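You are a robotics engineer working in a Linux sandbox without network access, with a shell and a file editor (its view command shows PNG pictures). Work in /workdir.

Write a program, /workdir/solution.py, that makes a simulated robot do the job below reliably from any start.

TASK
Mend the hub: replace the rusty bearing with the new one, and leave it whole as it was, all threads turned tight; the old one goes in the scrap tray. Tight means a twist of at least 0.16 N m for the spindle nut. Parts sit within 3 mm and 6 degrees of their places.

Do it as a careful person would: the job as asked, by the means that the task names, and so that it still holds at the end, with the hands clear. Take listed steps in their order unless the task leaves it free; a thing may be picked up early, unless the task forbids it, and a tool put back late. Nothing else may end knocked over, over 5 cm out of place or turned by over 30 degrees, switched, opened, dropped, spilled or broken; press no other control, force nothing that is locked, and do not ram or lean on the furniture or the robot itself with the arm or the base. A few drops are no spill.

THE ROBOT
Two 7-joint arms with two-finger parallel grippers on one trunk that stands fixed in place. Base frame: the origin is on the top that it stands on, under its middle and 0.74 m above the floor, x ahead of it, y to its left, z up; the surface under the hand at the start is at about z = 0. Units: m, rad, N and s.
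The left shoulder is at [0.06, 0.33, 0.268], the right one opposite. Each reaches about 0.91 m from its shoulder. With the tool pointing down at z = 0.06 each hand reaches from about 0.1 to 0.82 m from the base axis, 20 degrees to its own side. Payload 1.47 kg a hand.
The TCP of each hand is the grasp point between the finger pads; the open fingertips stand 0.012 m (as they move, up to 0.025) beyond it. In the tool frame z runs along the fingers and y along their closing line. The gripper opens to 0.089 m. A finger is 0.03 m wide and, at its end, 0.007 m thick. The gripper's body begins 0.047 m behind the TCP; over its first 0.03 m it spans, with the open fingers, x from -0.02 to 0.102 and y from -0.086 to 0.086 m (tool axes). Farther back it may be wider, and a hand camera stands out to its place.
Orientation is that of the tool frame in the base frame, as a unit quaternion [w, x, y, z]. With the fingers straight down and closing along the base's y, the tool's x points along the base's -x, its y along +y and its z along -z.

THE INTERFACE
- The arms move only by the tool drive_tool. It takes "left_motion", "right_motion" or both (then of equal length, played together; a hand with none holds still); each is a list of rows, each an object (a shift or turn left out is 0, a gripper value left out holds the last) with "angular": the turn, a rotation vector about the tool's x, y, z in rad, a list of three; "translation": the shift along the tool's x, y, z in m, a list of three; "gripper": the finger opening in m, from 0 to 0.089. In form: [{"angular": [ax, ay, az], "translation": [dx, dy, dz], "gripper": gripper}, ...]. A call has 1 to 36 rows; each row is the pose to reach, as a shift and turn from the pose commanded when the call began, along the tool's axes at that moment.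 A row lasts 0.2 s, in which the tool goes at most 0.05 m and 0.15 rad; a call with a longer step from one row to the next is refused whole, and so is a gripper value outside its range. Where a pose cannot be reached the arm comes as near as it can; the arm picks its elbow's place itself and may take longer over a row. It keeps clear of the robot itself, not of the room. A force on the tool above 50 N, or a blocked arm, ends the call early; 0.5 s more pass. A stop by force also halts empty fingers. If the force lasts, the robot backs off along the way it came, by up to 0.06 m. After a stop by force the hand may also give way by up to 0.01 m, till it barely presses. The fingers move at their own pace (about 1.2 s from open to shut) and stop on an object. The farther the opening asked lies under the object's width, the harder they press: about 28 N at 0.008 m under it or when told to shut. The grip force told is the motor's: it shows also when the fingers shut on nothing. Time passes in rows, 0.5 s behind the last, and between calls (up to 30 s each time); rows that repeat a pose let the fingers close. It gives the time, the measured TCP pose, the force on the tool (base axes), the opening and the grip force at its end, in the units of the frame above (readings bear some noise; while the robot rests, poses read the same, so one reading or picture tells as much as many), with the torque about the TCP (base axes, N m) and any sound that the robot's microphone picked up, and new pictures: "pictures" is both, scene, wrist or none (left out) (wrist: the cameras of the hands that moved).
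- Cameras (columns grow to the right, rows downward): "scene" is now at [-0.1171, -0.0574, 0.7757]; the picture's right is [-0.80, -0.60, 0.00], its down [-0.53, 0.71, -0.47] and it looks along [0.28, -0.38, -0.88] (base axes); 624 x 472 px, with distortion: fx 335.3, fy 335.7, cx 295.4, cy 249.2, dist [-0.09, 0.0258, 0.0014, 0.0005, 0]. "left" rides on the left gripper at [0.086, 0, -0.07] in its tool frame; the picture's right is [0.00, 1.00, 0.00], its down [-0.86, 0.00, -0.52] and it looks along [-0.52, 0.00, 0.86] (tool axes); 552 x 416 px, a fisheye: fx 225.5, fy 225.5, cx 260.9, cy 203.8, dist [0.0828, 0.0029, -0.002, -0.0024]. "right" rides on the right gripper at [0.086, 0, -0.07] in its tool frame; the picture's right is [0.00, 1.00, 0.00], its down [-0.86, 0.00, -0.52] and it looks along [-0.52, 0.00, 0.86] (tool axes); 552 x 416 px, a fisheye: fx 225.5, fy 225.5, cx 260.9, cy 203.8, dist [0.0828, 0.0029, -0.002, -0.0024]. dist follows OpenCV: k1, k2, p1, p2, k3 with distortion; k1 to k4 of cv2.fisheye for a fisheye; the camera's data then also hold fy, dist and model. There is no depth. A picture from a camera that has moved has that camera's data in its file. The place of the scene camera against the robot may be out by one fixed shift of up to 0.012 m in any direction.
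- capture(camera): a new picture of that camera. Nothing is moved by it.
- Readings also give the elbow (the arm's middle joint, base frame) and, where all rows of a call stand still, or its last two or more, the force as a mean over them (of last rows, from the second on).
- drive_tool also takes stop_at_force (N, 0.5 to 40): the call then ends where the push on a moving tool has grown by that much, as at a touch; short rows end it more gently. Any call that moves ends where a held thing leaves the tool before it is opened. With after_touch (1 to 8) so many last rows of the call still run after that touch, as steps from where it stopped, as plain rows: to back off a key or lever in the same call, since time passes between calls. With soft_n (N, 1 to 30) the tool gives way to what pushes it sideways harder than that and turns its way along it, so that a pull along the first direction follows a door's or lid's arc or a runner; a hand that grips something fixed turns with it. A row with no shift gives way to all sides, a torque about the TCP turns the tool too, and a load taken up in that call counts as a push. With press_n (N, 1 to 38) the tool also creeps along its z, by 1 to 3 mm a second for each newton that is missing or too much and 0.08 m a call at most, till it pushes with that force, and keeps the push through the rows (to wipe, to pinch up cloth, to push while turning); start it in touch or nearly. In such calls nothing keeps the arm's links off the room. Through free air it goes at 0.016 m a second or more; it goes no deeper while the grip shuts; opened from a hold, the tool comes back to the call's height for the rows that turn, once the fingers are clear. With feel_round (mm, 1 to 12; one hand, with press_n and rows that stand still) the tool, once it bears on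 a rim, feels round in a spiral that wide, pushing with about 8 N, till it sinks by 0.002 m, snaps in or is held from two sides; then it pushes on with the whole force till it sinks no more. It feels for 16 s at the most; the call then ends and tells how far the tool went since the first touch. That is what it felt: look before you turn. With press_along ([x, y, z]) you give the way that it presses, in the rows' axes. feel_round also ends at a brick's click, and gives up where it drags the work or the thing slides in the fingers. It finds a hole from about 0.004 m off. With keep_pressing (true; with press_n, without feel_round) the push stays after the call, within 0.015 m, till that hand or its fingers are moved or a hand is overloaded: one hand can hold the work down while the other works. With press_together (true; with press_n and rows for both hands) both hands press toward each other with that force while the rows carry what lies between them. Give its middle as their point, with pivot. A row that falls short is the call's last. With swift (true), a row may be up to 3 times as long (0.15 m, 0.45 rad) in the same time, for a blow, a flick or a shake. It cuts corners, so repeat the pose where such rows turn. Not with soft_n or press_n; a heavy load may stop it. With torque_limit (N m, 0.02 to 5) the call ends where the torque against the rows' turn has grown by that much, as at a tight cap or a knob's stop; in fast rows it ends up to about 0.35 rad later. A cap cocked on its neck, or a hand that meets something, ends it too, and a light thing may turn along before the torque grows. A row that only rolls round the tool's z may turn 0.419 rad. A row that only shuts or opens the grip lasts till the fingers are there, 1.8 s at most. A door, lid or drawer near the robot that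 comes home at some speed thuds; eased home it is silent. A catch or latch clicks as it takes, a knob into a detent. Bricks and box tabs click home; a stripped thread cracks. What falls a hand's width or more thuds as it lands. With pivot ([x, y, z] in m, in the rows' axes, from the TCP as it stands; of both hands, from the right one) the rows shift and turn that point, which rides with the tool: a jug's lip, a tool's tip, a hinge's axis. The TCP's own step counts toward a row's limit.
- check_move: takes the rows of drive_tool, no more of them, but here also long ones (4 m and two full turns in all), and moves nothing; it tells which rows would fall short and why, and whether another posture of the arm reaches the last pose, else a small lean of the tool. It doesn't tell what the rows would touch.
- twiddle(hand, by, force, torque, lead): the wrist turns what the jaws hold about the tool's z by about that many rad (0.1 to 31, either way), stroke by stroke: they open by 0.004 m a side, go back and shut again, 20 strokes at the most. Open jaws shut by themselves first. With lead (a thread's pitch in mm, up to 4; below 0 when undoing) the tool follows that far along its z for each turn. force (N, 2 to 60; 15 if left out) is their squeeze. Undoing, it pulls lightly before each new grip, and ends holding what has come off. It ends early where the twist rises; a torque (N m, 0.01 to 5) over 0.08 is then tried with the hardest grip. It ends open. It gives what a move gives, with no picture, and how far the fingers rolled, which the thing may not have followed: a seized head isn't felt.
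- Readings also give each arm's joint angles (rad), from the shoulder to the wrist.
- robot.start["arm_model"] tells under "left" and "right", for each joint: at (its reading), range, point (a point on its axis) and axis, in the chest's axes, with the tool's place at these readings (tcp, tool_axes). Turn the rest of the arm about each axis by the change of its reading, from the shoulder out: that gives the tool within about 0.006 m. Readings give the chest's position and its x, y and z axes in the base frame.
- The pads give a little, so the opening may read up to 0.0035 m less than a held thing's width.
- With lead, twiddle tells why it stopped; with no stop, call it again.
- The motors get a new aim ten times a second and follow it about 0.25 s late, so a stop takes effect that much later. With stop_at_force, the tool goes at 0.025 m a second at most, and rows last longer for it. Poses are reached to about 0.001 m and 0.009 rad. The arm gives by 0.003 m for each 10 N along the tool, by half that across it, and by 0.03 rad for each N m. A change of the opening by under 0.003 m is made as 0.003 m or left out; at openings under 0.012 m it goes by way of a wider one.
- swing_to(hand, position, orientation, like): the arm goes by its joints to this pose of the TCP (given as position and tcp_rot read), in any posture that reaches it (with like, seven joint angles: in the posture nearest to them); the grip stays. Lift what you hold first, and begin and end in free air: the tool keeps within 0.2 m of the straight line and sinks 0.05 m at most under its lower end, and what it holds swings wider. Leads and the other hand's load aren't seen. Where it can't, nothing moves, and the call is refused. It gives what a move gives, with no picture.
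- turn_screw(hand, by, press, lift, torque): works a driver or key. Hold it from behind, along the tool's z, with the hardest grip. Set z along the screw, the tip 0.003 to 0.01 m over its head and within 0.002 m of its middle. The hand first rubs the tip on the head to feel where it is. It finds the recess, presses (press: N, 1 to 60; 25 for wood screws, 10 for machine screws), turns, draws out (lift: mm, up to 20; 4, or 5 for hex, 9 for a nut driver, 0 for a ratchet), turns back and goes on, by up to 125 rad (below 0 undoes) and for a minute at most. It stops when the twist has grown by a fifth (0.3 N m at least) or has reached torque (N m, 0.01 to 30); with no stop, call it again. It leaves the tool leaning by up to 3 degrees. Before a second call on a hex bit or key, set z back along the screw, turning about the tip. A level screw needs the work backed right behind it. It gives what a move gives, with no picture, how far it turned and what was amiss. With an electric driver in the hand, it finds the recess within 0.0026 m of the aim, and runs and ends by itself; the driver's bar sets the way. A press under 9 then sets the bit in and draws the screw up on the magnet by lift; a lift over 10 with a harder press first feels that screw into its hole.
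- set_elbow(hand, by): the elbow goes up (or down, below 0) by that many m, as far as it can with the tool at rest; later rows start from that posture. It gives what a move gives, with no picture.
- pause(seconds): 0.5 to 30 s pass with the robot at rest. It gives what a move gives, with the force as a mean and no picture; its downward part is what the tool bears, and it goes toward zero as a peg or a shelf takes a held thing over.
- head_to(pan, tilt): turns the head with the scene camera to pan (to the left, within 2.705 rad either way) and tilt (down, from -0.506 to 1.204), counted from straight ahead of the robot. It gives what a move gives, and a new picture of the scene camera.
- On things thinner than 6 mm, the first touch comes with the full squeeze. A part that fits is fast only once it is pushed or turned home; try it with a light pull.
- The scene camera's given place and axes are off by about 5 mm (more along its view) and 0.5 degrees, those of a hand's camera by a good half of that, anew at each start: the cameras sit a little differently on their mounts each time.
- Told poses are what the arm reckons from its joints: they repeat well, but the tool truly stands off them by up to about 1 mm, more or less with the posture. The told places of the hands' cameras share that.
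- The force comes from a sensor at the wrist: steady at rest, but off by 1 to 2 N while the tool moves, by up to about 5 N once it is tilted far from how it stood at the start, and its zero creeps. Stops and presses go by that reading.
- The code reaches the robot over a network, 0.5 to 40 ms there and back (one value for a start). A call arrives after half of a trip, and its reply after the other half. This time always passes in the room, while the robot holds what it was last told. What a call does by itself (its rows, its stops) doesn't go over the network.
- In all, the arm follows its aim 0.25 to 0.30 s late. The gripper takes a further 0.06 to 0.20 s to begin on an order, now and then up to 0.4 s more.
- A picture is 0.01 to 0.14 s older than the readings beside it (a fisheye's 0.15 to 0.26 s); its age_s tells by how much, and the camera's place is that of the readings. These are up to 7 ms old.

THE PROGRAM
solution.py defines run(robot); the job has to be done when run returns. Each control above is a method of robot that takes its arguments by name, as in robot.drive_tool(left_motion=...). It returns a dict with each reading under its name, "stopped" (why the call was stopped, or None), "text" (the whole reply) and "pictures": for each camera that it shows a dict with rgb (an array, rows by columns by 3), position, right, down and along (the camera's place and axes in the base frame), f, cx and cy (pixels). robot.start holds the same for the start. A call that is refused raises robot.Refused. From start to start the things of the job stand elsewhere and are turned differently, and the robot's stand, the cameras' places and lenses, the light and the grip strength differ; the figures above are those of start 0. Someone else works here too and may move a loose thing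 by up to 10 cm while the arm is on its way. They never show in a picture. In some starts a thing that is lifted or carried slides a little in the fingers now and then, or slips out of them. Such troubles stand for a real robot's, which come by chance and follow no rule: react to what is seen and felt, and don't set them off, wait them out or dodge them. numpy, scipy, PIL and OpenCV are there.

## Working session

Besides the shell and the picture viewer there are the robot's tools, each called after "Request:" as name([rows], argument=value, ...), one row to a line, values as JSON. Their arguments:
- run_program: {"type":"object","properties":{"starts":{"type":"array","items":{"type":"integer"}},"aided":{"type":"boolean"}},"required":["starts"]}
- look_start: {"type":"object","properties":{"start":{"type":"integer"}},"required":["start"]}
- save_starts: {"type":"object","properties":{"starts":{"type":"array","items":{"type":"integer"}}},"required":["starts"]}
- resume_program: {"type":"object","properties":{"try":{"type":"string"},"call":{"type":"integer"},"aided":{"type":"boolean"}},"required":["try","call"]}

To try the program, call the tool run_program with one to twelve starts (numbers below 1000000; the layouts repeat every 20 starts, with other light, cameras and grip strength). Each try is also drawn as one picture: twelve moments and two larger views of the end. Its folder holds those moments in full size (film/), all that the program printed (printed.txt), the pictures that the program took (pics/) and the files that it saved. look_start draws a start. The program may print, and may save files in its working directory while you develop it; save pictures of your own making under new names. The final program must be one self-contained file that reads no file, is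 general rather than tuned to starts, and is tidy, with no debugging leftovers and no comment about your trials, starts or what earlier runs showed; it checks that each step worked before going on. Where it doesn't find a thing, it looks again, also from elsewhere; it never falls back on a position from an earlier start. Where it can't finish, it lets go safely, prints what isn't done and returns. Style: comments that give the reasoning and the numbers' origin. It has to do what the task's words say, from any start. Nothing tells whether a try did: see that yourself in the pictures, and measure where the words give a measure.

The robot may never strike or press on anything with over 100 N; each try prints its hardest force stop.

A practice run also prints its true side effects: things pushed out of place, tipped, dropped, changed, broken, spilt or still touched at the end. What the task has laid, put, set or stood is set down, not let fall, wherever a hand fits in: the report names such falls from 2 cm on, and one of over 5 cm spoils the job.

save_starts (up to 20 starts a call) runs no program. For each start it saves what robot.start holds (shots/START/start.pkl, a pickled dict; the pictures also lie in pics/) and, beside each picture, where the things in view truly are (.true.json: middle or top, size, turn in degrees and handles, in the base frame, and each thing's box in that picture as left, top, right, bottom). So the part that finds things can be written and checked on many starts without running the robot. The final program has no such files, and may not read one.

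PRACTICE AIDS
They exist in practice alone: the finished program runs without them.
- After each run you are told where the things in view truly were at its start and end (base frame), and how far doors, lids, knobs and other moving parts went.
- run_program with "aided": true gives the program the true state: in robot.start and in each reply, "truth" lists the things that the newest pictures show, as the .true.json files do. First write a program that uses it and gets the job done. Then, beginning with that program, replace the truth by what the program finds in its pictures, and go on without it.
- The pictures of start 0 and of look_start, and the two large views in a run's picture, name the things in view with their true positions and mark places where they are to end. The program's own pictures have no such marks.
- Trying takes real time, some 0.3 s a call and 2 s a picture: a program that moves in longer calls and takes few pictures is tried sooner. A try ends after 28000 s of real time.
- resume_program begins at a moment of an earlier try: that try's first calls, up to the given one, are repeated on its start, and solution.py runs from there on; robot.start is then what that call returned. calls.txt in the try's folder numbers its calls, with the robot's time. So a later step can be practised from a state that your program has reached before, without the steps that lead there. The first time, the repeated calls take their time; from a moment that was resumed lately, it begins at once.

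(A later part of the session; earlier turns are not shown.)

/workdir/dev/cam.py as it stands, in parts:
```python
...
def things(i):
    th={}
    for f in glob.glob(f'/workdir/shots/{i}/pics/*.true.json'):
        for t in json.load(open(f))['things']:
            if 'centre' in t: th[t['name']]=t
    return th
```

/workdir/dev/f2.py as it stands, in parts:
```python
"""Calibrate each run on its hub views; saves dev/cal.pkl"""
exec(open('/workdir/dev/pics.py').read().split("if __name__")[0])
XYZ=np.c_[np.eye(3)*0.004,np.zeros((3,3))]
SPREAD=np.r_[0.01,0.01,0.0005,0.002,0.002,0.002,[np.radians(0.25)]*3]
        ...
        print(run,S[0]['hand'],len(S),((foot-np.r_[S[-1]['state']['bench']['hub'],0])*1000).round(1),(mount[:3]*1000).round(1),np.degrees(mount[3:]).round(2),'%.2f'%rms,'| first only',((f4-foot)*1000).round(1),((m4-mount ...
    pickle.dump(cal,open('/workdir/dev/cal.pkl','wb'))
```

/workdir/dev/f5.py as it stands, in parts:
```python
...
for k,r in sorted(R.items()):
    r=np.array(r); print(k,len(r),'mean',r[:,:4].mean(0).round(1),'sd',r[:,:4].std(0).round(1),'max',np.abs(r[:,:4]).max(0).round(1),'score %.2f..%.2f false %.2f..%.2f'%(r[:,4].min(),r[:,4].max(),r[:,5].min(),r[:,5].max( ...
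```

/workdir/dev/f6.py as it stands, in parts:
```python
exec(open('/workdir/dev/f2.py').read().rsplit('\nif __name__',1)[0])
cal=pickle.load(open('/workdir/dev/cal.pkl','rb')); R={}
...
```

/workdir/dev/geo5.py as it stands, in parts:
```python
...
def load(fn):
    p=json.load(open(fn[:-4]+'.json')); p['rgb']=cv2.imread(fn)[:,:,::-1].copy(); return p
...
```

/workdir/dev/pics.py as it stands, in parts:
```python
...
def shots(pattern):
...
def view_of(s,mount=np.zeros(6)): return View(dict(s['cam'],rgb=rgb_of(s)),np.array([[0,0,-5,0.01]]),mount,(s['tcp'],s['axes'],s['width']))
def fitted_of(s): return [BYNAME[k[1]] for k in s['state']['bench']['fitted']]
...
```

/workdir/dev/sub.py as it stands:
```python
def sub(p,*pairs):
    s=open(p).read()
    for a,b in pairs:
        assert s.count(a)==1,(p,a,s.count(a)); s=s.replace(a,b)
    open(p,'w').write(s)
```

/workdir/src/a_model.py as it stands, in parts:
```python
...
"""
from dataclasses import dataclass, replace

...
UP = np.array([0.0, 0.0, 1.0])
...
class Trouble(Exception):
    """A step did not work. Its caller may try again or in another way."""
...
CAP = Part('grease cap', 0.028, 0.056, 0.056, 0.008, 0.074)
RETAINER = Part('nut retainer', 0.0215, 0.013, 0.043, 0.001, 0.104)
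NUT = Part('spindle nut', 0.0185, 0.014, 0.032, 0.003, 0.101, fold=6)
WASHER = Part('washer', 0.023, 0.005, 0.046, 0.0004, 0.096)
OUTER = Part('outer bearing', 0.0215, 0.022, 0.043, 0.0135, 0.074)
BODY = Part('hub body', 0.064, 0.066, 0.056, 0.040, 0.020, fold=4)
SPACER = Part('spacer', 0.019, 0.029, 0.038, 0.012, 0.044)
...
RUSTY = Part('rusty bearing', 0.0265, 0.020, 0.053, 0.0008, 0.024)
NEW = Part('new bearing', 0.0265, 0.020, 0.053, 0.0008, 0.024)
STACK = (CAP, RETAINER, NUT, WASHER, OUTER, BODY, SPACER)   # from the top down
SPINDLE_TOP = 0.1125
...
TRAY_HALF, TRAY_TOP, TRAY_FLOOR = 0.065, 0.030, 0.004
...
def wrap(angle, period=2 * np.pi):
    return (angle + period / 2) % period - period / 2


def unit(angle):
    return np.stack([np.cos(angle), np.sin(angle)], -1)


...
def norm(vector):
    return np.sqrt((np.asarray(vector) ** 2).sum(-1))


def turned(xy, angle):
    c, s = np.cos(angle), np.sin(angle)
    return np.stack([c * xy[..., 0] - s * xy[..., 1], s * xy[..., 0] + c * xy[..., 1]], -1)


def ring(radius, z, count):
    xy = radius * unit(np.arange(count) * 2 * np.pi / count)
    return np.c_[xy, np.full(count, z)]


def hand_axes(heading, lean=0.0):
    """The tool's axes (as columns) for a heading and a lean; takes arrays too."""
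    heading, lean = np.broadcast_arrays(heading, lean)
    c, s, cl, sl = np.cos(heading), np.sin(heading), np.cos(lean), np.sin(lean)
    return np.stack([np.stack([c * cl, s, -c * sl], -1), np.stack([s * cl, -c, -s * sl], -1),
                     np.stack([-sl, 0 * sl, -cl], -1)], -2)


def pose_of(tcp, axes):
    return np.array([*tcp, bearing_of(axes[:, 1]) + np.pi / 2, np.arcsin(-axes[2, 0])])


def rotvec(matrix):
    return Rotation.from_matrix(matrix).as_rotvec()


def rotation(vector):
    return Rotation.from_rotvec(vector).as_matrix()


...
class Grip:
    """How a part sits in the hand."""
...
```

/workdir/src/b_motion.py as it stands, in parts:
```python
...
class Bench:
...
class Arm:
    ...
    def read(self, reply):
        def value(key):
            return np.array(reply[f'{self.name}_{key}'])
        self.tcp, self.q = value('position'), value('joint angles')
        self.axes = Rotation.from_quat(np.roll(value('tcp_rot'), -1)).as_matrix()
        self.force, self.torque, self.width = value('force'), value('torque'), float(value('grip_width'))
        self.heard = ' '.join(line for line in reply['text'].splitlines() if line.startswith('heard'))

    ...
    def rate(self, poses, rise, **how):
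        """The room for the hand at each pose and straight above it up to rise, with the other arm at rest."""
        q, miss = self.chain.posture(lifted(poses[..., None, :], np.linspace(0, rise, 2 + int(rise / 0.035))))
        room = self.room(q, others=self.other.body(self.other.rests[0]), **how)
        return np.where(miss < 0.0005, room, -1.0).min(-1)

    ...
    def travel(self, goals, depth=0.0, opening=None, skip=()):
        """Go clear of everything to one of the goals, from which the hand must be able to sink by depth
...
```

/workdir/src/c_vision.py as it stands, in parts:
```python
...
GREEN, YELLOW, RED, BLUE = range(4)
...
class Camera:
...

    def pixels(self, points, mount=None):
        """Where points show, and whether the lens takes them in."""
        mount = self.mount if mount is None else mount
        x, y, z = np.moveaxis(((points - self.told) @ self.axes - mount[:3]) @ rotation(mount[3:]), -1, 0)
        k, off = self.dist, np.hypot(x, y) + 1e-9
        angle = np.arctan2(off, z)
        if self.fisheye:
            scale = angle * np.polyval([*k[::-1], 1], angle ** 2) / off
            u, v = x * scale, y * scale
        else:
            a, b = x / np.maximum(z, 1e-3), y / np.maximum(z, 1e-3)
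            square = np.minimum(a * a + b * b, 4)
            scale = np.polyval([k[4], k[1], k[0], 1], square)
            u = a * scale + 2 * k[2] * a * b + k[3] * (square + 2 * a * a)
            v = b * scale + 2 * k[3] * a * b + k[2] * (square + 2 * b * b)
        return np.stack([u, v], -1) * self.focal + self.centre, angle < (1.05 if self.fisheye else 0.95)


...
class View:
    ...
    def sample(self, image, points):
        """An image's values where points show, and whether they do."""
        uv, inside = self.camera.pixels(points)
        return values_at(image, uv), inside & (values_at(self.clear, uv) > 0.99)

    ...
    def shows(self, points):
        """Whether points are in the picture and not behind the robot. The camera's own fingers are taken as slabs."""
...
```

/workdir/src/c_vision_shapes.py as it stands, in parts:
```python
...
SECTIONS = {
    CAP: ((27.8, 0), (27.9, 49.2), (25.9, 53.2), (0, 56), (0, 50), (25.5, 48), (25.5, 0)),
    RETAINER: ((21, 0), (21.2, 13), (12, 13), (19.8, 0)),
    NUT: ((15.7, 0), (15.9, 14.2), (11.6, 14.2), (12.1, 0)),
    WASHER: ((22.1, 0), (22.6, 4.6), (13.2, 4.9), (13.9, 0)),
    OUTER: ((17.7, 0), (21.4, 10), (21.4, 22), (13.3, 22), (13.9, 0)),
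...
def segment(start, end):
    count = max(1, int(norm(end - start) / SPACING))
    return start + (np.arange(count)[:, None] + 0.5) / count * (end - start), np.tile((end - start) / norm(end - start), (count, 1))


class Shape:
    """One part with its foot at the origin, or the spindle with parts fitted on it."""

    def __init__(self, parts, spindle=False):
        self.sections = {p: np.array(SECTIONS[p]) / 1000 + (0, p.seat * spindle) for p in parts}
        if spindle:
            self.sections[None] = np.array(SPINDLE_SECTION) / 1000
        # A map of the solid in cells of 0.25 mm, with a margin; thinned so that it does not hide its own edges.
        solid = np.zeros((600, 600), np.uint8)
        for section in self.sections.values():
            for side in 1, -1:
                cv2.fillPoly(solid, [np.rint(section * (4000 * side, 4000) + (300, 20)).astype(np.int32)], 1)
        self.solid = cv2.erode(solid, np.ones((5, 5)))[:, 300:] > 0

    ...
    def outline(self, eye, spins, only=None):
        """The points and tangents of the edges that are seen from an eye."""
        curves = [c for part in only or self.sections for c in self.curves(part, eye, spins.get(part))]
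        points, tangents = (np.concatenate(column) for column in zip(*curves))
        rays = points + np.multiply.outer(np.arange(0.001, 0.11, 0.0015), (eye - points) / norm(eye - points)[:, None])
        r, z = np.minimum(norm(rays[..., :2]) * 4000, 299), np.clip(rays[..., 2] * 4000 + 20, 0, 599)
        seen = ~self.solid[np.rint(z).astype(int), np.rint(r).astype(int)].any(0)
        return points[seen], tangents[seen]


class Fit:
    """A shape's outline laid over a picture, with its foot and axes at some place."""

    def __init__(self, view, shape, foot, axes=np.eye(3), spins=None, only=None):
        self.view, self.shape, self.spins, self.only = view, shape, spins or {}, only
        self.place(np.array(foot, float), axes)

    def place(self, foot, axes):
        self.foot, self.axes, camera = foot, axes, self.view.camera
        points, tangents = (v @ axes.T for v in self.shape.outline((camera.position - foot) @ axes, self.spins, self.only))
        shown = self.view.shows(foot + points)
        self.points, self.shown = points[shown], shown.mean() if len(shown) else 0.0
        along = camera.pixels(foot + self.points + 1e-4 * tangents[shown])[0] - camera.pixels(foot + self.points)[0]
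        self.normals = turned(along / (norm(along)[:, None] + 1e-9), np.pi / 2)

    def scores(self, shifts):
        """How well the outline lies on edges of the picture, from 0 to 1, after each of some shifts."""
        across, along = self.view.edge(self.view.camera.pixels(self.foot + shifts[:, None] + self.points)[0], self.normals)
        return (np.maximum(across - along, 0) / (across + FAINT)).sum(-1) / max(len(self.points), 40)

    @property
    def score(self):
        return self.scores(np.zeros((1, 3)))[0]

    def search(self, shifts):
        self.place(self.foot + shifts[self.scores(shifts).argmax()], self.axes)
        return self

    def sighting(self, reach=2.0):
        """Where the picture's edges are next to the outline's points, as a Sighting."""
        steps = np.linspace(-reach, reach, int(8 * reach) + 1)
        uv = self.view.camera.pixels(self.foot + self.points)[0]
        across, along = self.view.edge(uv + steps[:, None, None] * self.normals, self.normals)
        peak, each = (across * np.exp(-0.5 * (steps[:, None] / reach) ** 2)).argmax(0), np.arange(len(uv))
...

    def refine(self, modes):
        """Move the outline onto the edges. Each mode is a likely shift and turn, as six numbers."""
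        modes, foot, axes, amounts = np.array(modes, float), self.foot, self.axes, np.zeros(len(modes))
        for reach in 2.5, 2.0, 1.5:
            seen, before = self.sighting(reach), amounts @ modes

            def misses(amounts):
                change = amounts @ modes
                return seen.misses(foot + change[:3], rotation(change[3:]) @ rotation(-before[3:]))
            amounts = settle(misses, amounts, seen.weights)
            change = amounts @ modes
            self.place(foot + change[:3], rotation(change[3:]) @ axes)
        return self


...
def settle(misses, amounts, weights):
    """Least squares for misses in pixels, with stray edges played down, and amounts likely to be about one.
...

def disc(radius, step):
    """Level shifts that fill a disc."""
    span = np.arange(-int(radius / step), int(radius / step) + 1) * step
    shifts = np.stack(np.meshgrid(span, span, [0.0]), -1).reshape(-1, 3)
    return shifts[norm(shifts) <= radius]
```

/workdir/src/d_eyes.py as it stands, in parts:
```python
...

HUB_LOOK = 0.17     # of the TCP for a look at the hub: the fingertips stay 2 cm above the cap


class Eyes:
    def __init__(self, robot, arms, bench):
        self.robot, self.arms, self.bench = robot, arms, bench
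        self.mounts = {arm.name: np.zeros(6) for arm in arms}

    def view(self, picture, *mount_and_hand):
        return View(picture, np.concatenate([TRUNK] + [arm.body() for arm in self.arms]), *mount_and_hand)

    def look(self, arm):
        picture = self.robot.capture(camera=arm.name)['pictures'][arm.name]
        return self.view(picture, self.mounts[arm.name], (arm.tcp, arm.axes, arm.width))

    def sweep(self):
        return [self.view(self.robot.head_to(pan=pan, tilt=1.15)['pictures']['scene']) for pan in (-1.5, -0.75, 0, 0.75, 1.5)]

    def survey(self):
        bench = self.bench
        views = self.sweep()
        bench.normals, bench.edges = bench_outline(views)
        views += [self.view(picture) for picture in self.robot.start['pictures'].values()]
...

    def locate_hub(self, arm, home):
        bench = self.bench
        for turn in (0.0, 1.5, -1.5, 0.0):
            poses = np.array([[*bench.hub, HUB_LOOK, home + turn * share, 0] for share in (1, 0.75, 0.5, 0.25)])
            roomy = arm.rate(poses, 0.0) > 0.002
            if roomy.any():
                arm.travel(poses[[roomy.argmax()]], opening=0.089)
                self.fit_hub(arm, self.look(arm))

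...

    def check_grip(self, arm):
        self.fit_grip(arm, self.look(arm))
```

```bash
cd /workdir && cat > /tmp/e.py <<'E'
exec(open('/workdir/dev/sub.py').read())
sub('/workdir/src/c_vision_shapes.py',
('''class Fit:
    """A shape's outline''','''class TrayShape:
    @staticmethod
    def outline(eye, *_):
        """Where the tray meets the bench in a picture: the foot of walls that face the eye, the rim of the others."""
        curves = []
        for normal in unit(np.arange(4) * np.pi / 2):
            z, straight = TRAY_TOP * (eye[:2] @ normal < TRAY_HALF), 0.052 * turned(normal, np.pi / 2)
            curves.append(segment(np.r_[TRAY_HALF * normal - straight, z], np.r_[TRAY_HALF * normal + straight, z]))
        return [np.concatenate(column) for column in zip(*curves)]


class Fit:
    """A shape's outline'''),
('''    def refine(self, modes):
        """Move the outline onto the edges. Each mode is a likely shift and turn, as six numbers."""
        modes, foot, axes, amounts = np.array(modes, float), self.foot, self.axes, np.zeros(len(modes))
        for reach in 2.5, 2.0, 1.5:
            seen, before = self.sighting(reach), amounts @ modes

            def misses(amounts):
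                change = amounts @ modes
                return seen.misses(foot + change[:3], rotation(change[3:]) @ rotation(-before[3:]))
            amounts = settle(misses, amounts, seen.weights)
            change = amounts @ modes
            self.place(foot + change[:3], rotation(change[3:]) @ axes)
        return self
''','''    def refine(self, shifts, turns=(), pivot=None):
        """Move the outline onto the edges, by likely shifts and by likely turns about a pivot or its foot."""
        foot, axes, amounts = self.foot, self.axes, np.zeros(len(shifts) + len(turns))
        pivot = foot if pivot is None else pivot

        def moved(amounts):
            turn = rotation(amounts[len(shifts):] @ np.reshape(turns, (-1, 3)))
            return pivot + turn @ (foot - pivot) + amounts[:len(shifts)] @ shifts, turn @ axes

        def misses(amounts):
            new_foot, new_axes = moved(amounts)
            return seen.misses(new_foot, new_axes @ self.axes.T)
        for reach in 2.5, 2.0, 1.5:
            seen = self.sighting(reach)
            amounts = settle(misses, amounts, seen.weights)
            self.place(*moved(amounts))
        return self

    def likeness(self, part):
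        """The score, less the share of the part's upper face in which the bench shows."""
        face = ring(0.4 * part.width, part.height * (1 + self.axes[2, 2]) / 2, 16)
        return self.score * (1 - self.view.sample(self.view.hues, self.foot + face @ self.axes.T)[0][:, GREEN].mean())
'''),
('''def disc(radius, step):
    """Level shifts that fill a disc."""''','''def best_fit(fits):
    return max(fits, key=lambda fit: fit.score)


def disc(radius, step=0.001):
    """Level shifts that fill a disc, about a pixel apart."""'''),
)
p='/workdir/src/d_eyes.py'; s=open(p).read()
a=s.index('HUB_LOOK ='); b=s.index('    def view(self'); c=s.index('    def locate_hub(')
s=s[:a]+'''HUB_LOOK = 0.17     # of the TCP for a look at the hub: the fingertips stay 2 cm above the cap
# Outlines score 0.42 to 0.8 on their own part, up to 0.44 half on it, and up to 0.28 on other things.
SEEN, SURE = 0.31, 0.45
MOUNT_ERROR = np.repeat([0.002, 0.004], 3)      # per axis: the 3 mm and 0.3 degrees that a hand's camera may be off
ANYWHERE, ON_FLOOR = np.eye(3) * 0.004, np.diag([0.004, 0.004, 0.0007])     # how far a fit may shift
# The tilts in degrees at which a part can lie other than upright: on the long sides of its outline.
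LYING = {CAP: (90,), RETAINER: (90, 180), NUT: (90,), WASHER: (), OUTER: (72, 90, 180), BODY: (33,), SPACER: (90,),
         RUSTY: (106, 180), NEW: (106, 180)}


def depth_of(part, axis):
    """How far the lowest point of a part with this axis lies under its foot."""
    return (np.array(SECTIONS[part]) @ (norm(axis[:2]), -axis[2])).max() / 1000


class Eyes:
    def __init__(self, robot, arms, bench):
        self.robot, self.arms, self.bench = robot, arms, bench
        self.mounts = {arm.name: np.zeros(6) for arm in arms}
        self.sightings = {arm.name: [] for arm in arms}     # of the one thing that each camera is calibrated on

'''+s[b:c]+'''    # ----- calibration -----

    def sight(self, arm, fit):
        """One thing seen from several sides tells both where it is and how the camera sits. Gives its xy."""
        sightings, start = self.sightings[arm.name], np.r_[fit.foot[:2], self.bench.floor(fit.foot[:2], 'hub'), np.zeros(6)]
        sightings.append(fit.sighting(1.5))
        spread = np.r_[0.02, 0.02, 0.0005, MOUNT_ERROR]

        def misses(amounts):
            foot, mount = np.split(start + spread * amounts, [3])
            return np.concatenate([seen.misses(foot, mount=mount) for seen in sightings])
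        found = start + spread * settle(misses, np.zeros(9), np.concatenate([seen.weights for seen in sightings]))
        self.mounts[arm.name] = found[3:]
        return found[:2]

    def study(self, arm, shape, xy, height, heading):
        """Calibrate an arm's camera on a thing near xy, from around a heading. Gives its xy and the last view, if seen."""
        view, self.sightings[arm.name] = None, []
        for turn in 1.5, -1.5, 0.0:
            poses = np.array([[*xy, height, heading + turn * share, 0] for share in (1, 0.75, 0.5, 0.25)])
            roomy = arm.rate(poses, 0.0) > 0.002
            if roomy.any():
                arm.travel(poses[[roomy.argmax()]], opening=0.089)
                fit = Fit(self.look(arm), shape, [*xy, 0]).search(disc(0.012 if view else 0.028)).refine(ANYWHERE)
                if fit.score > SEEN:
                    xy = self.sight(arm, fit)
                    view, view.camera = fit.view, fit.view.camera.mounted(self.mounts[arm.name])
        return xy, view

    @staticmethod
    def spin_of(part, view, shape, foot):
        """The heading of a corner of the nut, or of a gap between the wheel studs."""
        spins = np.arange(0, 2 * np.pi / part.fold, 0.07)
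        fit = best_fit(Fit(view, shape, foot, spins={part: spin}, only=[part]) for spin in spins)
        return fit.spins[part] + rotvec(fit.refine(ON_FLOOR / 4, [UP * 0.1]).axes)[2]

    # ----- the hub -----

    def locate_hub(self, arm, heading):
        bench, shape = self.bench, Shape(self.bench.fitted, spindle=True)
        bench.hub, view = self.study(arm, shape, bench.hub, HUB_LOOK, heading)
        if view is None:
            raise Trouble('the hub is not where it seemed to be')
        # The studs stand on the plate's diagonals.
        bench.plate = bench.spin[BODY] = self.spin_of(BODY, view, shape, [*bench.hub, 0])

    def on_spindle(self, arm, part, recalibrate=False):
        """How far above its seat a part is on the spindle, or None if it is not there."""
        bench, view = self.bench, self.look(arm)
        shape = Shape([*bench.fitted, part], spindle=True)
        fit = Fit(view, shape, [*bench.hub, 0], only=[part]).search(disc(0.0015, 0.0007))
        if part.fold:
            bench.spin[part] = self.spin_of(part, view, shape, fit.foot)
        fit = Fit(view, shape, fit.foot, spins=bench.spin, only=[part]).refine(np.diag([0.0004, 0.0004, 0.002]))
        return fit

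    # ----- the hand -----

    def check_grip(self, arm):
        """See whether the held part has slid down or tipped in the fingers, and allow for that."""
        grip, view, across = arm.grip, self.look(arm), arm.axes[:, 1]
        shape, foot, axes = Shape([grip.part]), arm.tcp + arm.axes @ grip.foot, arm.axes @ hand_axes(0.0, grip.lean).T
        pinch = foot + axes[:, 2] * (grip.part.tips + 0.004)
        shifts, spins = [axes[:, 0] * 0.0004, across * 0.0004, UP * 0.003], {grip.part: 0.0}
        still = Fit(view, shape, foot, axes, spins).refine(np.eye(3) * 0.0004)
        slides = np.outer(np.arange(-0.016, 0.005, 0.0005), UP)
        moved = best_fit(Fit(view, shape, pinch + turn @ (foot - pinch), turn @ axes, spins).search(slides)
                         for turn in rotation(np.outer(np.arange(-0.36, 0.37, 0.06), across)))
        moved.refine(shifts, [across * 0.05], moved.foot + moved.axes @ axes.T @ (pinch - foot))
        return still, moved
'''
open(p,'w').write(s)
sub('/workdir/src/c_vision.py',('''    def pixels(self, points, mount=None):''','''    def mounted(self, mount):
        camera = copy(self)
        camera.mount, camera.position = mount, self.told + self.axes @ mount[:3]
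        return camera

    def pixels(self, points, mount=None):'''))
sub('/workdir/src/a_model.py',("from dataclasses import","from copy import copy\nfrom dataclasses import"))
E
python3 /tmp/e.py
cat > dev/f7.py <<'E'
"""check_grip on all in-hand pictures"""
exec(open('/workdir/dev/f2.py').read().rsplit('\nif __name__',1)[0])
import types
cal=pickle.load(open('/workdir/dev/cal.pkl','rb')); R={}; ims=[]
np.set_printoptions(suppress=True,linewidth=200)
for run,(hub,mount,hand) in cal.items():
    for s in shots(run):
        if s['hand']!=hand or 'check_grip' not in s['where']: continue
        p=BYNAME[s['grip'][1]]; t=s['truth'].get(p); v=view_of(s,mount); A=s['axes']; g=Grip(p,*s['grip'][2:])
        # as if picked exactly: x from the truth and the arm's told error at the hub
        err=np.r_[hub[:2]-s['state']['bench']['hub'],0]; foot=np.array(t['centre'])-[0,0,p.height/2]+err
        nom=s['tcp']+A@g.foot; fwd=np.r_[unit(pose_of(s['tcp'],A)[3]),0]
        if t['tilt']<2: g=replace(g,foot=tuple(g.foot+(fwd*((foot-nom)@fwd))@A))
        nom=s['tcp']+A@g.foot
        arm=types.SimpleNamespace(grip=g,axes=A,tcp=s['tcp']); E=types.SimpleNamespace(look=lambda a:v)
        still,moved=Eyes.check_grip(E,arm); tilt=np.degrees(rotvec(moved.axes@still.axes.T)@A[:,1])
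        row=[(moved.foot-nom)@fwd*1000,(moved.foot-foot)[2]*1000,tilt,still.score,moved.score-still.score]
        if t['tilt']>1 or abs((foot-nom)[2])>0.0015 or abs(row[1])>2 or abs(tilt)>3.5:
            print(run[4:],s['call'],p.name,'true dz %.1f tilt %d |'%((foot-nom)[2]*1000,t['tilt']),'dx %.1f dz %.1f tilt %.1f still %.2f gain %.2f'%(row[0],(moved.foot-nom)[2]*1000,*row[2:]))
        else: R.setdefault(p.name,[]).append(row)
for k,r in sorted(R.items()):
    r=np.array(r); print('%-14s'%k,len(r),'mean',r.mean(0).round(2),'min',r.min(0).round(2),'max',r.max(0).round(2))
E
python3 dev/f7.py
```

```text
start1 384 hub body true dz 0.0 tilt 2 | dx -1.2 dz -0.1 tilt -1.8 still 0.50 gain 0.03
start1 464 hub body true dz -0.2 tilt 2 | dx -1.0 dz 0.3 tilt -1.2 still 0.52 gain 0.01
start1 558 hub body true dz -0.6 tilt 5 | dx 4.7 dz -0.4 tilt 5.7 still 0.36 gain 0.16
start1 623 hub body true dz -1.5 tilt 4 | dx -3.4 dz -0.8 tilt -4.2 still 0.38 gain 0.11
start1 649 hub body true dz -0.7 tilt 3 | dx -1.3 dz -0.8 tilt -3.0 still 0.45 gain 0.08
start1 708 hub body true dz -0.8 tilt 3 | dx -1.2 dz -0.7 tilt -2.3 still 0.46 gain 0.08
start1 763 hub body true dz -0.3 tilt 3 | dx 2.3 dz 0.2 tilt 3.3 still 0.43 gain 0.09
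start1 888 hub body true dz -1.2 tilt 5 | dx 4.6 dz -0.2 tilt 6.1 still 0.40 gain 0.12
start10 31 grease cap true dz -0.5 tilt 2 | dx 1.3 dz 1.3 tilt 7.0 still 0.32 gain 0.11
start10 49 nut retainer true dz -1.8 tilt 5 | dx 0.3 dz 0.6 tilt 5.0 still 0.48 gain 0.06
start10 161 outer bearing true dz -2.0 tilt 6 | dx -1.2 dz 0.4 tilt -3.7 still 0.33 gain 0.02
start10 224 rusty bearing true dz -2.4 tilt 3 | dx 0.4 dz -1.5 tilt 4.6 still 0.26 gain 0.22
start12 152 spindle nut true dz 2.1 tilt 0 | dx -0.2 dz 2.1 tilt -1.0 still 0.45 gain 0.07
start12 195 outer bearing true dz -2.5 tilt 9 | dx -2.9 dz 0.1 tilt -9.4 still 0.28 gain 0.09
start12 285 new bearing true dz 0.3 tilt 0 | dx 0.4 dz 0.2 tilt 4.0 still 0.30 gain 0.11
start12 336 outer bearing true dz 1.7 tilt 0 | dx -0.3 dz 1.4 tilt -1.0 still 0.37 gain 0.05
start13 183 washer true dz -1.5 tilt 0 | dx -0.1 dz -1.5 tilt -0.1 still 0.52 gain 0.04
start13 208 outer bearing true dz -3.5 tilt 2 | dx -0.4 dz -2.5 tilt -1.2 still 0.35 gain 0.07
start13 226 hub body true dz -1.7 tilt 1 | dx 0.4 dz -2.1 tilt 0.9 still 0.53 gain 0.04
start13 321 new bearing true dz 0.3 tilt 0 | dx 0.3 dz -0.4 tilt 3.8 still 0.36 gain 0.11
start14 154 outer bearing true dz -2.6 tilt 10 | dx -2.3 dz -1.5 tilt -7.3 still 0.33 gain 0.10
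start14 317 hub body true dz -3.4 tilt 0 | dx -0.6 dz -2.5 tilt -0.3 still 0.46 gain 0.12
start14 505 grease cap true dz -0.5 tilt 0 | dx 2.8 dz -13.0 tilt 13.6 still 0.57 gain -0.08
start2 159 outer bearing true dz -2.5 tilt 10 | dx -2.9 dz -0.1 tilt -9.2 still 0.34 gain 0.12
start2 206 rusty bearing true dz -0.7 tilt 0 | dx 0.3 dz 0.2 tilt 3.6 still 0.46 gain 0.02
start2 224 new bearing true dz 0.4 tilt 0 | dx 0.4 dz -0.0 tilt 5.0 still 0.32 gain 0.10
start3 155 outer bearing true dz -1.4 tilt 5 | dx -1.2 dz -0.9 tilt -3.6 still 0.35 gain 0.04
start5 153 outer bearing true dz -1.4 tilt 8 | dx -2.4 dz 1.2 tilt -7.4 still 0.25 gain 0.09
start5 167 hub body true dz -1.6 tilt 0 | dx -0.2 dz -1.5 tilt -0.1 still 0.60 gain 0.01
start5 203 rusty bearing true dz -2.2 tilt 2 | dx 0.4 dz -2.1 tilt 4.0 still 0.26 gain 0.21
start6 217 rusty bearing true dz 10.6 tilt 10 | dx 1.2 dz -10.3 tilt 13.8 still 0.24 gain 0.09
start8 161 outer bearing true dz -1.7 tilt 1 | dx -0.2 dz -1.4 tilt -0.5 still 0.54 gain 0.01
start9 150 outer bearing true dz -1.6 tilt 9 | dx -2.2 dz -0.0 tilt -6.6 still 0.35 gain 0.11
start9 164 hub body true dz -10.4 tilt 0 | dx 0.9 dz -10.2 tilt 0.4 still 0.22 gain 0.37
start9 238 new bearing true dz 0.4 tilt 0 | dx 0.3 dz -0.0 tilt 4.0 still 0.30 gain 0.11
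grease cap     16 mean [-0.19  0.21 -0.25  0.53  0.01] min [-0.39 -0.55 -0.87  0.48 -0.02] max [-0.06  0.75  0.19  0.58  0.04]
hub body       34 mean [0.46 0.52 0.54 0.54 0.01] min [-0.25 -0.22 -0.09  0.44 -0.  ] max [1.34 1.31 1.9  0.64 0.05]
new bearing    5 mean [0.23 0.16 2.46 0.34 0.09] min [ 0.2  -0.48  1.96  0.3   0.05] max [0.26 0.8  3.33 0.37 0.12]
nut retainer   22 mean [-0.07  0.06 -0.36  0.55  0.01] min [-0.29 -0.63 -2.33  0.48 -0.01] max [0.07 0.85 1.47 0.69 0.04]
outer bearing  9 mean [-0.26  0.25 -0.5   0.46  0.01] min [-0.44 -0.54 -1.1   0.39  0.  ] max [0.07 0.91 1.02 0.6  0.02]
rusty bearing  7 mean [0.26 0.8  2.41 0.41 0.06] min [0.21 0.55 1.7  0.32 0.03] max [0.32 1.37 3.14 0.46 0.07]
spacer         20 mean [-0.19 -0.1  -0.58  0.63  0.  ] min [-0.3  -0.98 -1.02  0.55 -0.01] max [-0.05  0.89 -0.1   0.73  0.03]
spindle nut    18 mean [-0.05  0.24 -0.14  0.55  0.01] min [-0.16 -0.64 -0.76  0.42 -0.01] max [0.04 1.   0.57 0.61 0.07]
washer         17 mean [-0.07  0.1  -0.84  0.59  0.01] min [-0.17 -1.06 -2.17  0.52  0.  ] max [0.02 0.99 0.11 0.69 0.03]
```

```bash
cd /workdir && cat > /tmp/e.py <<'E'
p='/workdir/src/d_eyes.py'; s=open(p).read()
a=s.index('    def on_spindle('); b=s.index('    # ----- the hand')
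s=s[:a]+'''    def on_spindle(self, view, part):
        """The fit of a part anywhere along the spindle, as the topmost one. Its foot is how it stands off its seat."""
        bench, shape = self.bench, Shape([*self.bench.fitted, part], spindle=True)
        rises = np.outer(np.arange(-0.001, SPINDLE_TOP + 0.004 - part.seat + 0.04 * (part is CAP), 0.001), UP)
        spins = {BODY: bench.spin.get(BODY)}
        if part is NUT:
            spins[NUT] = self.spin_of(NUT, view, shape, [*bench.hub, 0], rises)
        fit = Fit(view, shape, [*bench.hub, 0], spins=spins, only=[part]).search(rises)
        return fit.refine(np.diag([0.0005, 0.0005, 0.002]), np.eye(3)[:2] * 0.02, fit.foot + UP * (part.seat + part.height / 2))

'''+s[b:]
s=s.replace("def spin_of(part, view, shape, foot):","def spin_of(part, view, shape, foot, shifts=np.zeros((1, 3))):").replace("spins={part: spin}, only=[part]) for spin","spins={part: spin}, only=[part]).search(shifts) for spin")
open(p,'w').write(s)
E
python3 /tmp/e.py
cat > dev/f8.py <<'E'
"""on_spindle on all hub pictures"""
exec(open('/workdir/dev/f2.py').read().rsplit('\nif __name__',1)[0])
cal=pickle.load(open('/workdir/dev/cal.pkl','rb')); R={}
np.set_printoptions(suppress=True,linewidth=200)
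for run,(hub,mount,hand) in cal.items():
    for s in shots(run):
        if s['hand']!=hand or 'check_top' not in s['where']: continue
        v=view_of(s,mount); b=Bench(); b.hub=hub[:2]; b.fitted=fitted_of(s); E=Eyes(None,[],b); p=b.fitted[-1]; t=s['truth'].get(p)
        if BODY in s['truth']: b.spin[BODY]=np.radians(s['truth'][BODY]['yaw'])
        order=[NEW,*reversed(STACK),None]; nxt=order[len(b.fitted)]
        def rise(f,p): return (f.foot+f.axes[:,2]*(p.seat+p.height/2))[2]-p.seat-p.height/2
        f=E.on_spindle(v,p); true=t['centre'][2]-p.seat-p.height/2; tilt=np.degrees(np.arccos(f.axes[2,2]))
        sp=np.degrees(wrap(f.spins[NUT]-np.radians(t['yaw']+30),np.pi/3)) if p is NUT else np.degrees(wrap(E.spin_of(BODY,v,Shape(b.fitted,True),hub)-b.spin[BODY],np.pi/2)) if p is CAP else 0
        if abs(true)>0.0015 or t['tilt']>1: print(run,s['call'],p.name,'true %.1f tilt %d | %.1f %.1f %.2f'%(true*1000,t['tilt'],rise(f,p)*1000,tilt,f.score)); continue
        R.setdefault((p.name,'there'),[]).append([rise(f,p)*1000,tilt,f.score,sp])
        if nxt: f=E.on_spindle(v,nxt); R.setdefault((nxt.name,'absent'),[]).append([rise(f,nxt)*1000,0,f.score,0])
for k,r in sorted(R.items()):
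    r=np.array(r); print('%-28s'%str(k),len(r),'mean',r.mean(0).round(2),'min',r.min(0).round(2),'max',r.max(0).round(2))
E
python3 dev/f8.py
```

```text
028_start12 112 spindle nut true 5.0 tilt 0 | 6.0 0.0 0.59
028_start6 207 rusty bearing true 11.0 tilt 10 | 11.8 0.1 0.43
('grease cap', 'absent')     18 mean [2.52 0.   0.24 0.  ] min [-2.12  0.    0.18  0.  ] max [33.95  0.    0.29  0.  ]
('grease cap', 'there')      18 mean [ 0.13  0.3   0.55 -0.31] min [-1.13  0.02  0.47 -1.32] max [3.14 1.15 0.62 0.23]
('hub body', 'absent')       20 mean [-0.68  0.    0.17  0.  ] min [-2.02  0.    0.16  0.  ] max [5.5  0.   0.21 0.  ]
('hub body', 'there')        20 mean [0.4  0.42 0.58 0.  ] min [-0.95  0.05  0.49  0.  ] max [2.43 1.24 0.62 0.  ]
('new bearing', 'there')     9 mean [1.39 0.15 0.53 0.  ] min [-0.67  0.09  0.49  0.  ] max [2.88 0.24 0.56 0.  ]
('nut retainer', 'absent')   18 mean [-1.88  0.    0.35  0.  ] min [-2.62  0.    0.28  0.  ] max [-1.22  0.    0.43  0.  ]
('nut retainer', 'there')    18 mean [0.32 0.22 0.65 0.  ] min [-1.78  0.05  0.59  0.  ] max [2.08 0.43 0.71 0.  ]
('outer bearing', 'absent')  20 mean [-0.2   0.    0.46  0.  ] min [-2.36  0.    0.4   0.  ] max [2.54 0.   0.58 0.  ]
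('outer bearing', 'there')   19 mean [-0.37  0.34  0.56  0.  ] min [-1.56  0.04  0.45  0.  ] max [2.98 0.67 0.67 0.  ]
('rusty bearing', 'there')   11 mean [0.49 0.16 0.52 0.  ] min [-0.23  0.03  0.48  0.  ] max [1.65 0.32 0.58 0.  ]
('spacer', 'absent')         20 mean [38.07  0.    0.23  0.  ] min [-1.55  0.    0.17  0.  ] max [72.31  0.    0.3   0.  ]
('spacer', 'there')          20 mean [-0.73  0.26  0.53  0.  ] min [-1.69  0.09  0.32  0.  ] max [0.68 0.44 0.65 0.  ]
('spindle nut', 'absent')    22 mean [-0.2   0.    0.23  0.  ] min [-1.65  0.    0.19  0.  ] max [2.27 0.   0.29 0.  ]
('spindle nut', 'there')     18 mean [ 0.26  0.17  0.61 -0.31] min [-0.84  0.07  0.55 -1.74] max [1.   0.33 0.65 1.17]
('washer', 'absent')         19 mean [-1.41  0.    0.45  0.  ] min [-2.39  0.    0.38  0.  ] max [-0.26  0.    0.5   0.  ]
('washer', 'there')          22 mean [-0.27  0.22  0.63  0.  ] min [-1.36  0.08  0.52  0.  ] max [2.99 0.41 0.75 0.  ]
```

```bash
cd /workdir && cat > /tmp/e.py <<'E'
exec(open('/workdir/dev/sub.py').read())
p='/workdir/src/d_eyes.py'; s=open(p).read()
a=s.index('    def on_spindle('); b=s.index('    # ----- the hand')
s=s[:a]+'''    def rise_of(self, view, part):
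        """How far above its seat a part is on the spindle, as the topmost one. None if it is not there."""
        bench, foot = self.bench, [*self.bench.hub, 0]
        under = [p for p in bench.fitted if p is not part]
        shape = Shape([*under, part], spindle=True)
        rises = np.outer(np.arange(-0.001, SPINDLE_TOP + 0.004 - part.seat, 0.0005), UP)
        if part is NUT:
            bench.spin[NUT] = self.spin_of(NUT, view, shape, foot, rises)
        rise = Fit(view, shape, foot, spins=bench.spin, only=[part]).search(rises).foot[2]
        # One ring is much like another, so the whole hub is laid over the picture with the part and without.
        with_it, without = (Fit(view, Shape(parts, spindle=True, rise=up), foot, spins=bench.spin).search(disc(0.0012, 0.0004))
                            for parts, up in (([*under, part], rise), (under, 0.0)))
        return rise, with_it.evidence - without.evidence

'''+s[b:]
open(p,'w').write(s)
sub('/workdir/src/c_vision_shapes.py',
('''    """One part with its foot at the origin, or the spindle with parts fitted on it."""

    def __init__(self, parts, spindle=False):
        self.sections = {p: np.array(SECTIONS[p]) / 1000 + (0, p.seat * spindle) for p in parts}
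''','''    """One part with its foot at the origin, or the spindle with parts fitted on it, the last one raised by rise."""

    def __init__(self, parts, spindle=False, rise=0.0):
        self.sections = {p: np.array(SECTIONS[p]) / 1000 + (0, p.seat * spindle + rise * (p is parts[-1])) for p in parts}
'''),
("solid = np.zeros((600, 600), np.uint8)","solid = np.zeros((760, 600), np.uint8)"),
("np.clip(rays[..., 2] * 4000 + 20, 0, 599)","np.clip(rays[..., 2] * 4000 + 20, 0, 759)"),
('''    def search(self, shifts):''','''    @property
    def evidence(self):
        """Points on edges count for the shape, and the others against it."""
        return (self.score - 0.3) * len(self.points)

    def search(self, shifts):'''))
s=open('/workdir/dev/f8.py').read()
a=s.index("        def rise(f,p)"); b=s.index("for k,r in sorted")
s=s[:a]+'''        true=t['centre'][2]-p.seat-p.height/2
        r,ev=E.rise_of(v,p); sp=np.degrees(wrap(b.spin[NUT]-np.radians(t['yaw']+30),np.pi/3)) if p is NUT else 0
        if abs(true)>0.0015 or t['tilt']>1: print(run,s['call'],p.name,'true %.1f tilt %d | %.1f %.0f'%(true*1000,t['tilt'],r*1000,ev)); continue
        R.setdefault((p.name,'there'),[]).append([r*1000,ev,sp])
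        if nxt: r,ev=E.rise_of(v,nxt); R.setdefault((nxt.name,'absent'),[]).append([r*1000,ev,0])
'''+s[b:].replace('round(2)','round(1)')
open('/workdir/dev/f8.py','w').write(s)
E
python3 /tmp/e.py; python3 dev/f8.py
```

```text
028_start12 112 spindle nut true 5.0 tilt 0 | 6.0 58
028_start6 207 rusty bearing true 11.0 tilt 10 | 12.0 37
('grease cap', 'absent')     18 mean [   2.7 -155.8    0. ] min [  -1.  -183.6    0. ] max [ 33.5 -85.    0. ]
('grease cap', 'there')      18 mean [  0.1 122.5   0. ] min [-1.  77.7  0. ] max [  3.5 152.2   0. ]
('hub body', 'absent')       20 mean [  -0.4 -108.2    0. ] min [  -1.  -125.4    0. ] max [  5.  -62.9   0. ]
('hub body', 'there')        20 mean [  0.2 171.6   0. ] min [ -1.  128.5   0. ] max [  2. 208.   0.]
('new bearing', 'there')     9 mean [ 1.6 41.7  0. ] min [-1.  33.6  0. ] max [ 3.5 49.3  0. ]
('nut retainer', 'absent')   18 mean [-1.  -3.2  0. ] min [ -1.  -13.6   0. ] max [-1. 14.  0.]
('nut retainer', 'there')    18 mean [ 0.  58.5  0. ] min [-1.  33.5  0. ] max [ 1. 74.  0.]
('outer bearing', 'absent')  20 mean [ -0.7 -11.3   0. ] min [ -1.  -25.3   0. ] max [ 1.5 22.   0. ]
('outer bearing', 'there')   19 mean [-0.5 39.1  0. ] min [-1.  22.9  0. ] max [ 3.  53.3  0. ]
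('rusty bearing', 'there')   11 mean [ 0.4 47.1  0. ] min [-0.5 34.1  0. ] max [ 2.  57.6  0. ]
('spacer', 'absent')         20 mean [ 41.8 -26.6   0. ] min [ -1. -44.   0.] max [72.5 -8.5  0. ]
('spacer', 'there')          20 mean [-0.5 36.6  0. ] min [-1. 20.  0.] max [ 1.  51.2  0. ]
('spindle nut', 'absent')    22 mean [  0.  -36.2   0. ] min [ -1. -44.   0.] max [  3.5 -18.4   0. ]
('spindle nut', 'there')     18 mean [ 0.4 51.1 -0.3] min [-0.5 28.8 -0.9] max [ 1.  58.9  1.2]
('washer', 'absent')         19 mean [-1.  -6.7  0. ] min [ -1.  -20.1   0. ] max [-1. 10.  0.]
('washer', 'there')          22 mean [-0.3 39.   0. ] min [-1.  29.8  0. ] max [ 3.  54.4  0. ]
```

```bash
cd /workdir && sed -i "s|        if nxt: r,ev=E.rise_of(v,nxt); R.setdefault((nxt.name,'absent'),\[\]).append(\[r\*1000,ev,0\])|        r0,ev0=r,ev\n&\n        if r0>0.0018 or ev0<27 or (nxt and ev>3): f=Fit(v,Shape(b.fitted,True),hub,spins=b.spin).refine(ANYWHERE); print(run[4:],s['call'],s['step'],'rise %.1f ev %.0f next %.0f'%(r0*1000,ev0,ev),((f.foot-hub)*1000).round(1),pose_of(s['tcp'],s['axes'])[2:].round(2),s['reply'][hand+'_joint angles'][6],s['cam'].get('age_s'))|" dev/f8.py && python3 dev/f8.py | grep -v "^("
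```

```text
Traceback (most recent call last):
  File "/workdir/dev/f8.py", line 17, in <module>
    if r0>0.0018 or ev0<27 or (nxt and ev>3): f=Fit(v,Shape(b.fitted,True),hub,spins=b.spin).refine(ANYWHERE); print(run[4:],s['call'],s['step'],'rise %.1f ev %.0f next %.0f'%(r0*1000,ev0,ev),((f.foot-hub)*1000).round(1),pose_of(s['tcp'],s['axes'])[2:].round(2),s['reply'][hand+'_joint angles'][6],s['cam'].get('age_s'))
                                                                                                                                                                                                                                                                      ~~~~~~~~~~^^^^^^^^^^^^^^^^^^^^^^
KeyError: 'right_joint angles'
```

```bash
cd /workdir && sed -i "s|s\['reply'\]\[hand+'_joint angles'\]\[6\]|s['state'][hand]['q'][6].round(2),list(s['reply'])|" dev/f8.py && python3 dev/f8.py | grep -v "^(" | cut -c1-200
```

```text
start1 187 strip outer bearing rise -1.0 ev 23 next -0 [-0.3  0.3  0.7] [ 0.16 -0.78 -0.  ] 2.36 ['stopped', 'text', 'taken', 'truth'] 0.207
start1 213 strip hub body rise 2.0 ev 128 next 0 [0.3 0.4 1.1] [ 0.18  0.   -0.  ] 1.46 ['stopped', 'text', 'taken', 'truth'] 0.191
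start1 233 strip spacer rise -1.0 ev 26 next -71 [ 0.7 -0.5 -0. ] [ 0.16 -0.79 -0.  ] 2.24 ['stopped', 'text', 'taken', 'truth'] 0.176
start1 248 scrap rise 2.0 ev 34 next -23 [-1.   0.7  0.1] [ 0.14 -0.52  0.62] 1.21 ['stopped', 'text', 'taken', 'truth'] 0.19
start1 282 refit new bearing rise 3.5 ev 39 next -16 [-2.1  0.8 -0.3] [ 0.15 -0.27  0.67] 1.06 ['stopped', 'text', 'taken', 'truth'] 0.186
start1 312 refit spacer rise 0.5 ev 20 next -63 [-0.6  1.  -1.9] [ 0.16 -0.79 -0.  ] 2.24 ['stopped', 'text', 'taken', 'truth'] 0.184
start1 966 refit hub body rise 2.0 ev 136 next 4 [-0.  -0.9  1.6] [0.19 0.   0.  ] 1.52 ['stopped', 'text', 'taken', 'truth'] 0.184
start1 1005 refit outer bearing rise -1.0 ev 23 next 10 [0.2 0.1 2.9] [ 0.16  0.26 -0.  ] 1.32 ['stopped', 'text', 'taken', 'truth'] 0.177
start1 1020 refit washer rise 3.0 ev 48 next -18 [0.6 0.3 2.8] [ 0.16 -0.78 -0.  ] 2.34 ['stopped', 'text', 'taken', 'truth'] 0.206
start1 1148 refit spindle nut rise -0.5 ev 45 next 14 [ 0.4 -0.4  0.7] [ 0.17 -0.41 -0.  ] 1.94 ['stopped', 'text', 'taken', 'truth'] 0.199
start1 1207 refit grease cap rise 3.5 ev 78 next 78 [0.3 0.  2.9] [0.18 0.26 0.01] 1.29 ['stopped', 'text', 'taken', 'truth'] 0.177
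start10 258 refit new bearing rise 2.0 ev 41 next -33 [-1.   0.3  0.4] [ 0.15 -1.06  0.68] 0.14 ['stopped', 'text', 'taken', 'truth'] 0.195
start10 313 refit hub body rise 2.0 ev 191 next -17 [-0.9 -0.2  0.5] [ 0.18 -0.78  0.  ] 0.54 ['stopped', 'text', 'taken', 'truth'] 0.209
028_start12 112 spindle nut true 5.0 tilt 0 | 6.0 58
start12 327 refit hub body rise 2.0 ev 163 next -6 [-1.2  0.8 -0.9] [ 0.18 -0.8   0.  ] 0.54 ['stopped', 'text', 'taken', 'truth'] 0.224
start13 331 refit new bearing rise 2.5 ev 34 next -24 [ 0.2 -0.3  1.2] [0.15 0.27 0.69] 0.79 ['stopped', 'text', 'taken', 'truth'] 0.175
start13 398 refit hub body rise 1.0 ev 157 next 22 [-0.3 -1.2  0.8] [ 0.18  0.   -0.  ] 1.47 ['stopped', 'text', 'taken', 'truth'] 0.163
start14 366 refit outer bearing rise -1.0 ev 38 next 4 [ 0.1 -0.2  0.7] [ 0.16 -1.3   0.  ] 0.03 ['stopped', 'text', 'taken', 'truth'] 0.221
start14 470 refit spindle nut rise 0.5 ev 53 next 4 [-0.1  0.4  0. ] [ 0.17 -0.55 -0.  ] 0.8 ['stopped', 'text', 'taken', 'truth'] 0.233
start2 230 refit new bearing rise 2.5 ev 42 next -33 [-0.8  1.   0.1] [ 0.15 -1.05  0.68] 0.29 ['stopped', 'text', 'taken', 'truth'] 0.222
start2 316 refit washer rise 2.5 ev 45 next -35 [-0.2  1.2  0.2] [ 0.16 -1.32 -0.  ] -0.01 ['stopped', 'text', 'taken', 'truth'] 0.215
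start3 251 refit new bearing rise 2.0 ev 38 next -19 [-1.7 -0.5 -0.5] [0.15 0.52 0.68] 1.08 ['stopped', 'text', 'taken', 'truth'] 0.17
start3 277 refit spacer rise -1.0 ev 27 next -117 [-0.1 -0.7  0.4] [ 0.16 -1.31 -0.  ] 0.05 ['stopped', 'text', 'taken', 'truth'] 0.187
start5 259 refit hub body rise 2.0 ev 160 next -7 [-0.5 -1.3 -0.4] [0.18 1.58 0.  ] -0.29 ['stopped', 'text', 'taken', 'truth'] 0.178
start5 280 refit outer bearing rise 3.0 ev 43 next -19 [-0.7 -1.2 -0.4] [ 0.16  1.31 -0.  ] 0.0 ['stopped', 'text', 'taken', 'truth'] 0.196
028_start6 207 rusty bearing true 11.0 tilt 10 | 12.0 37
```

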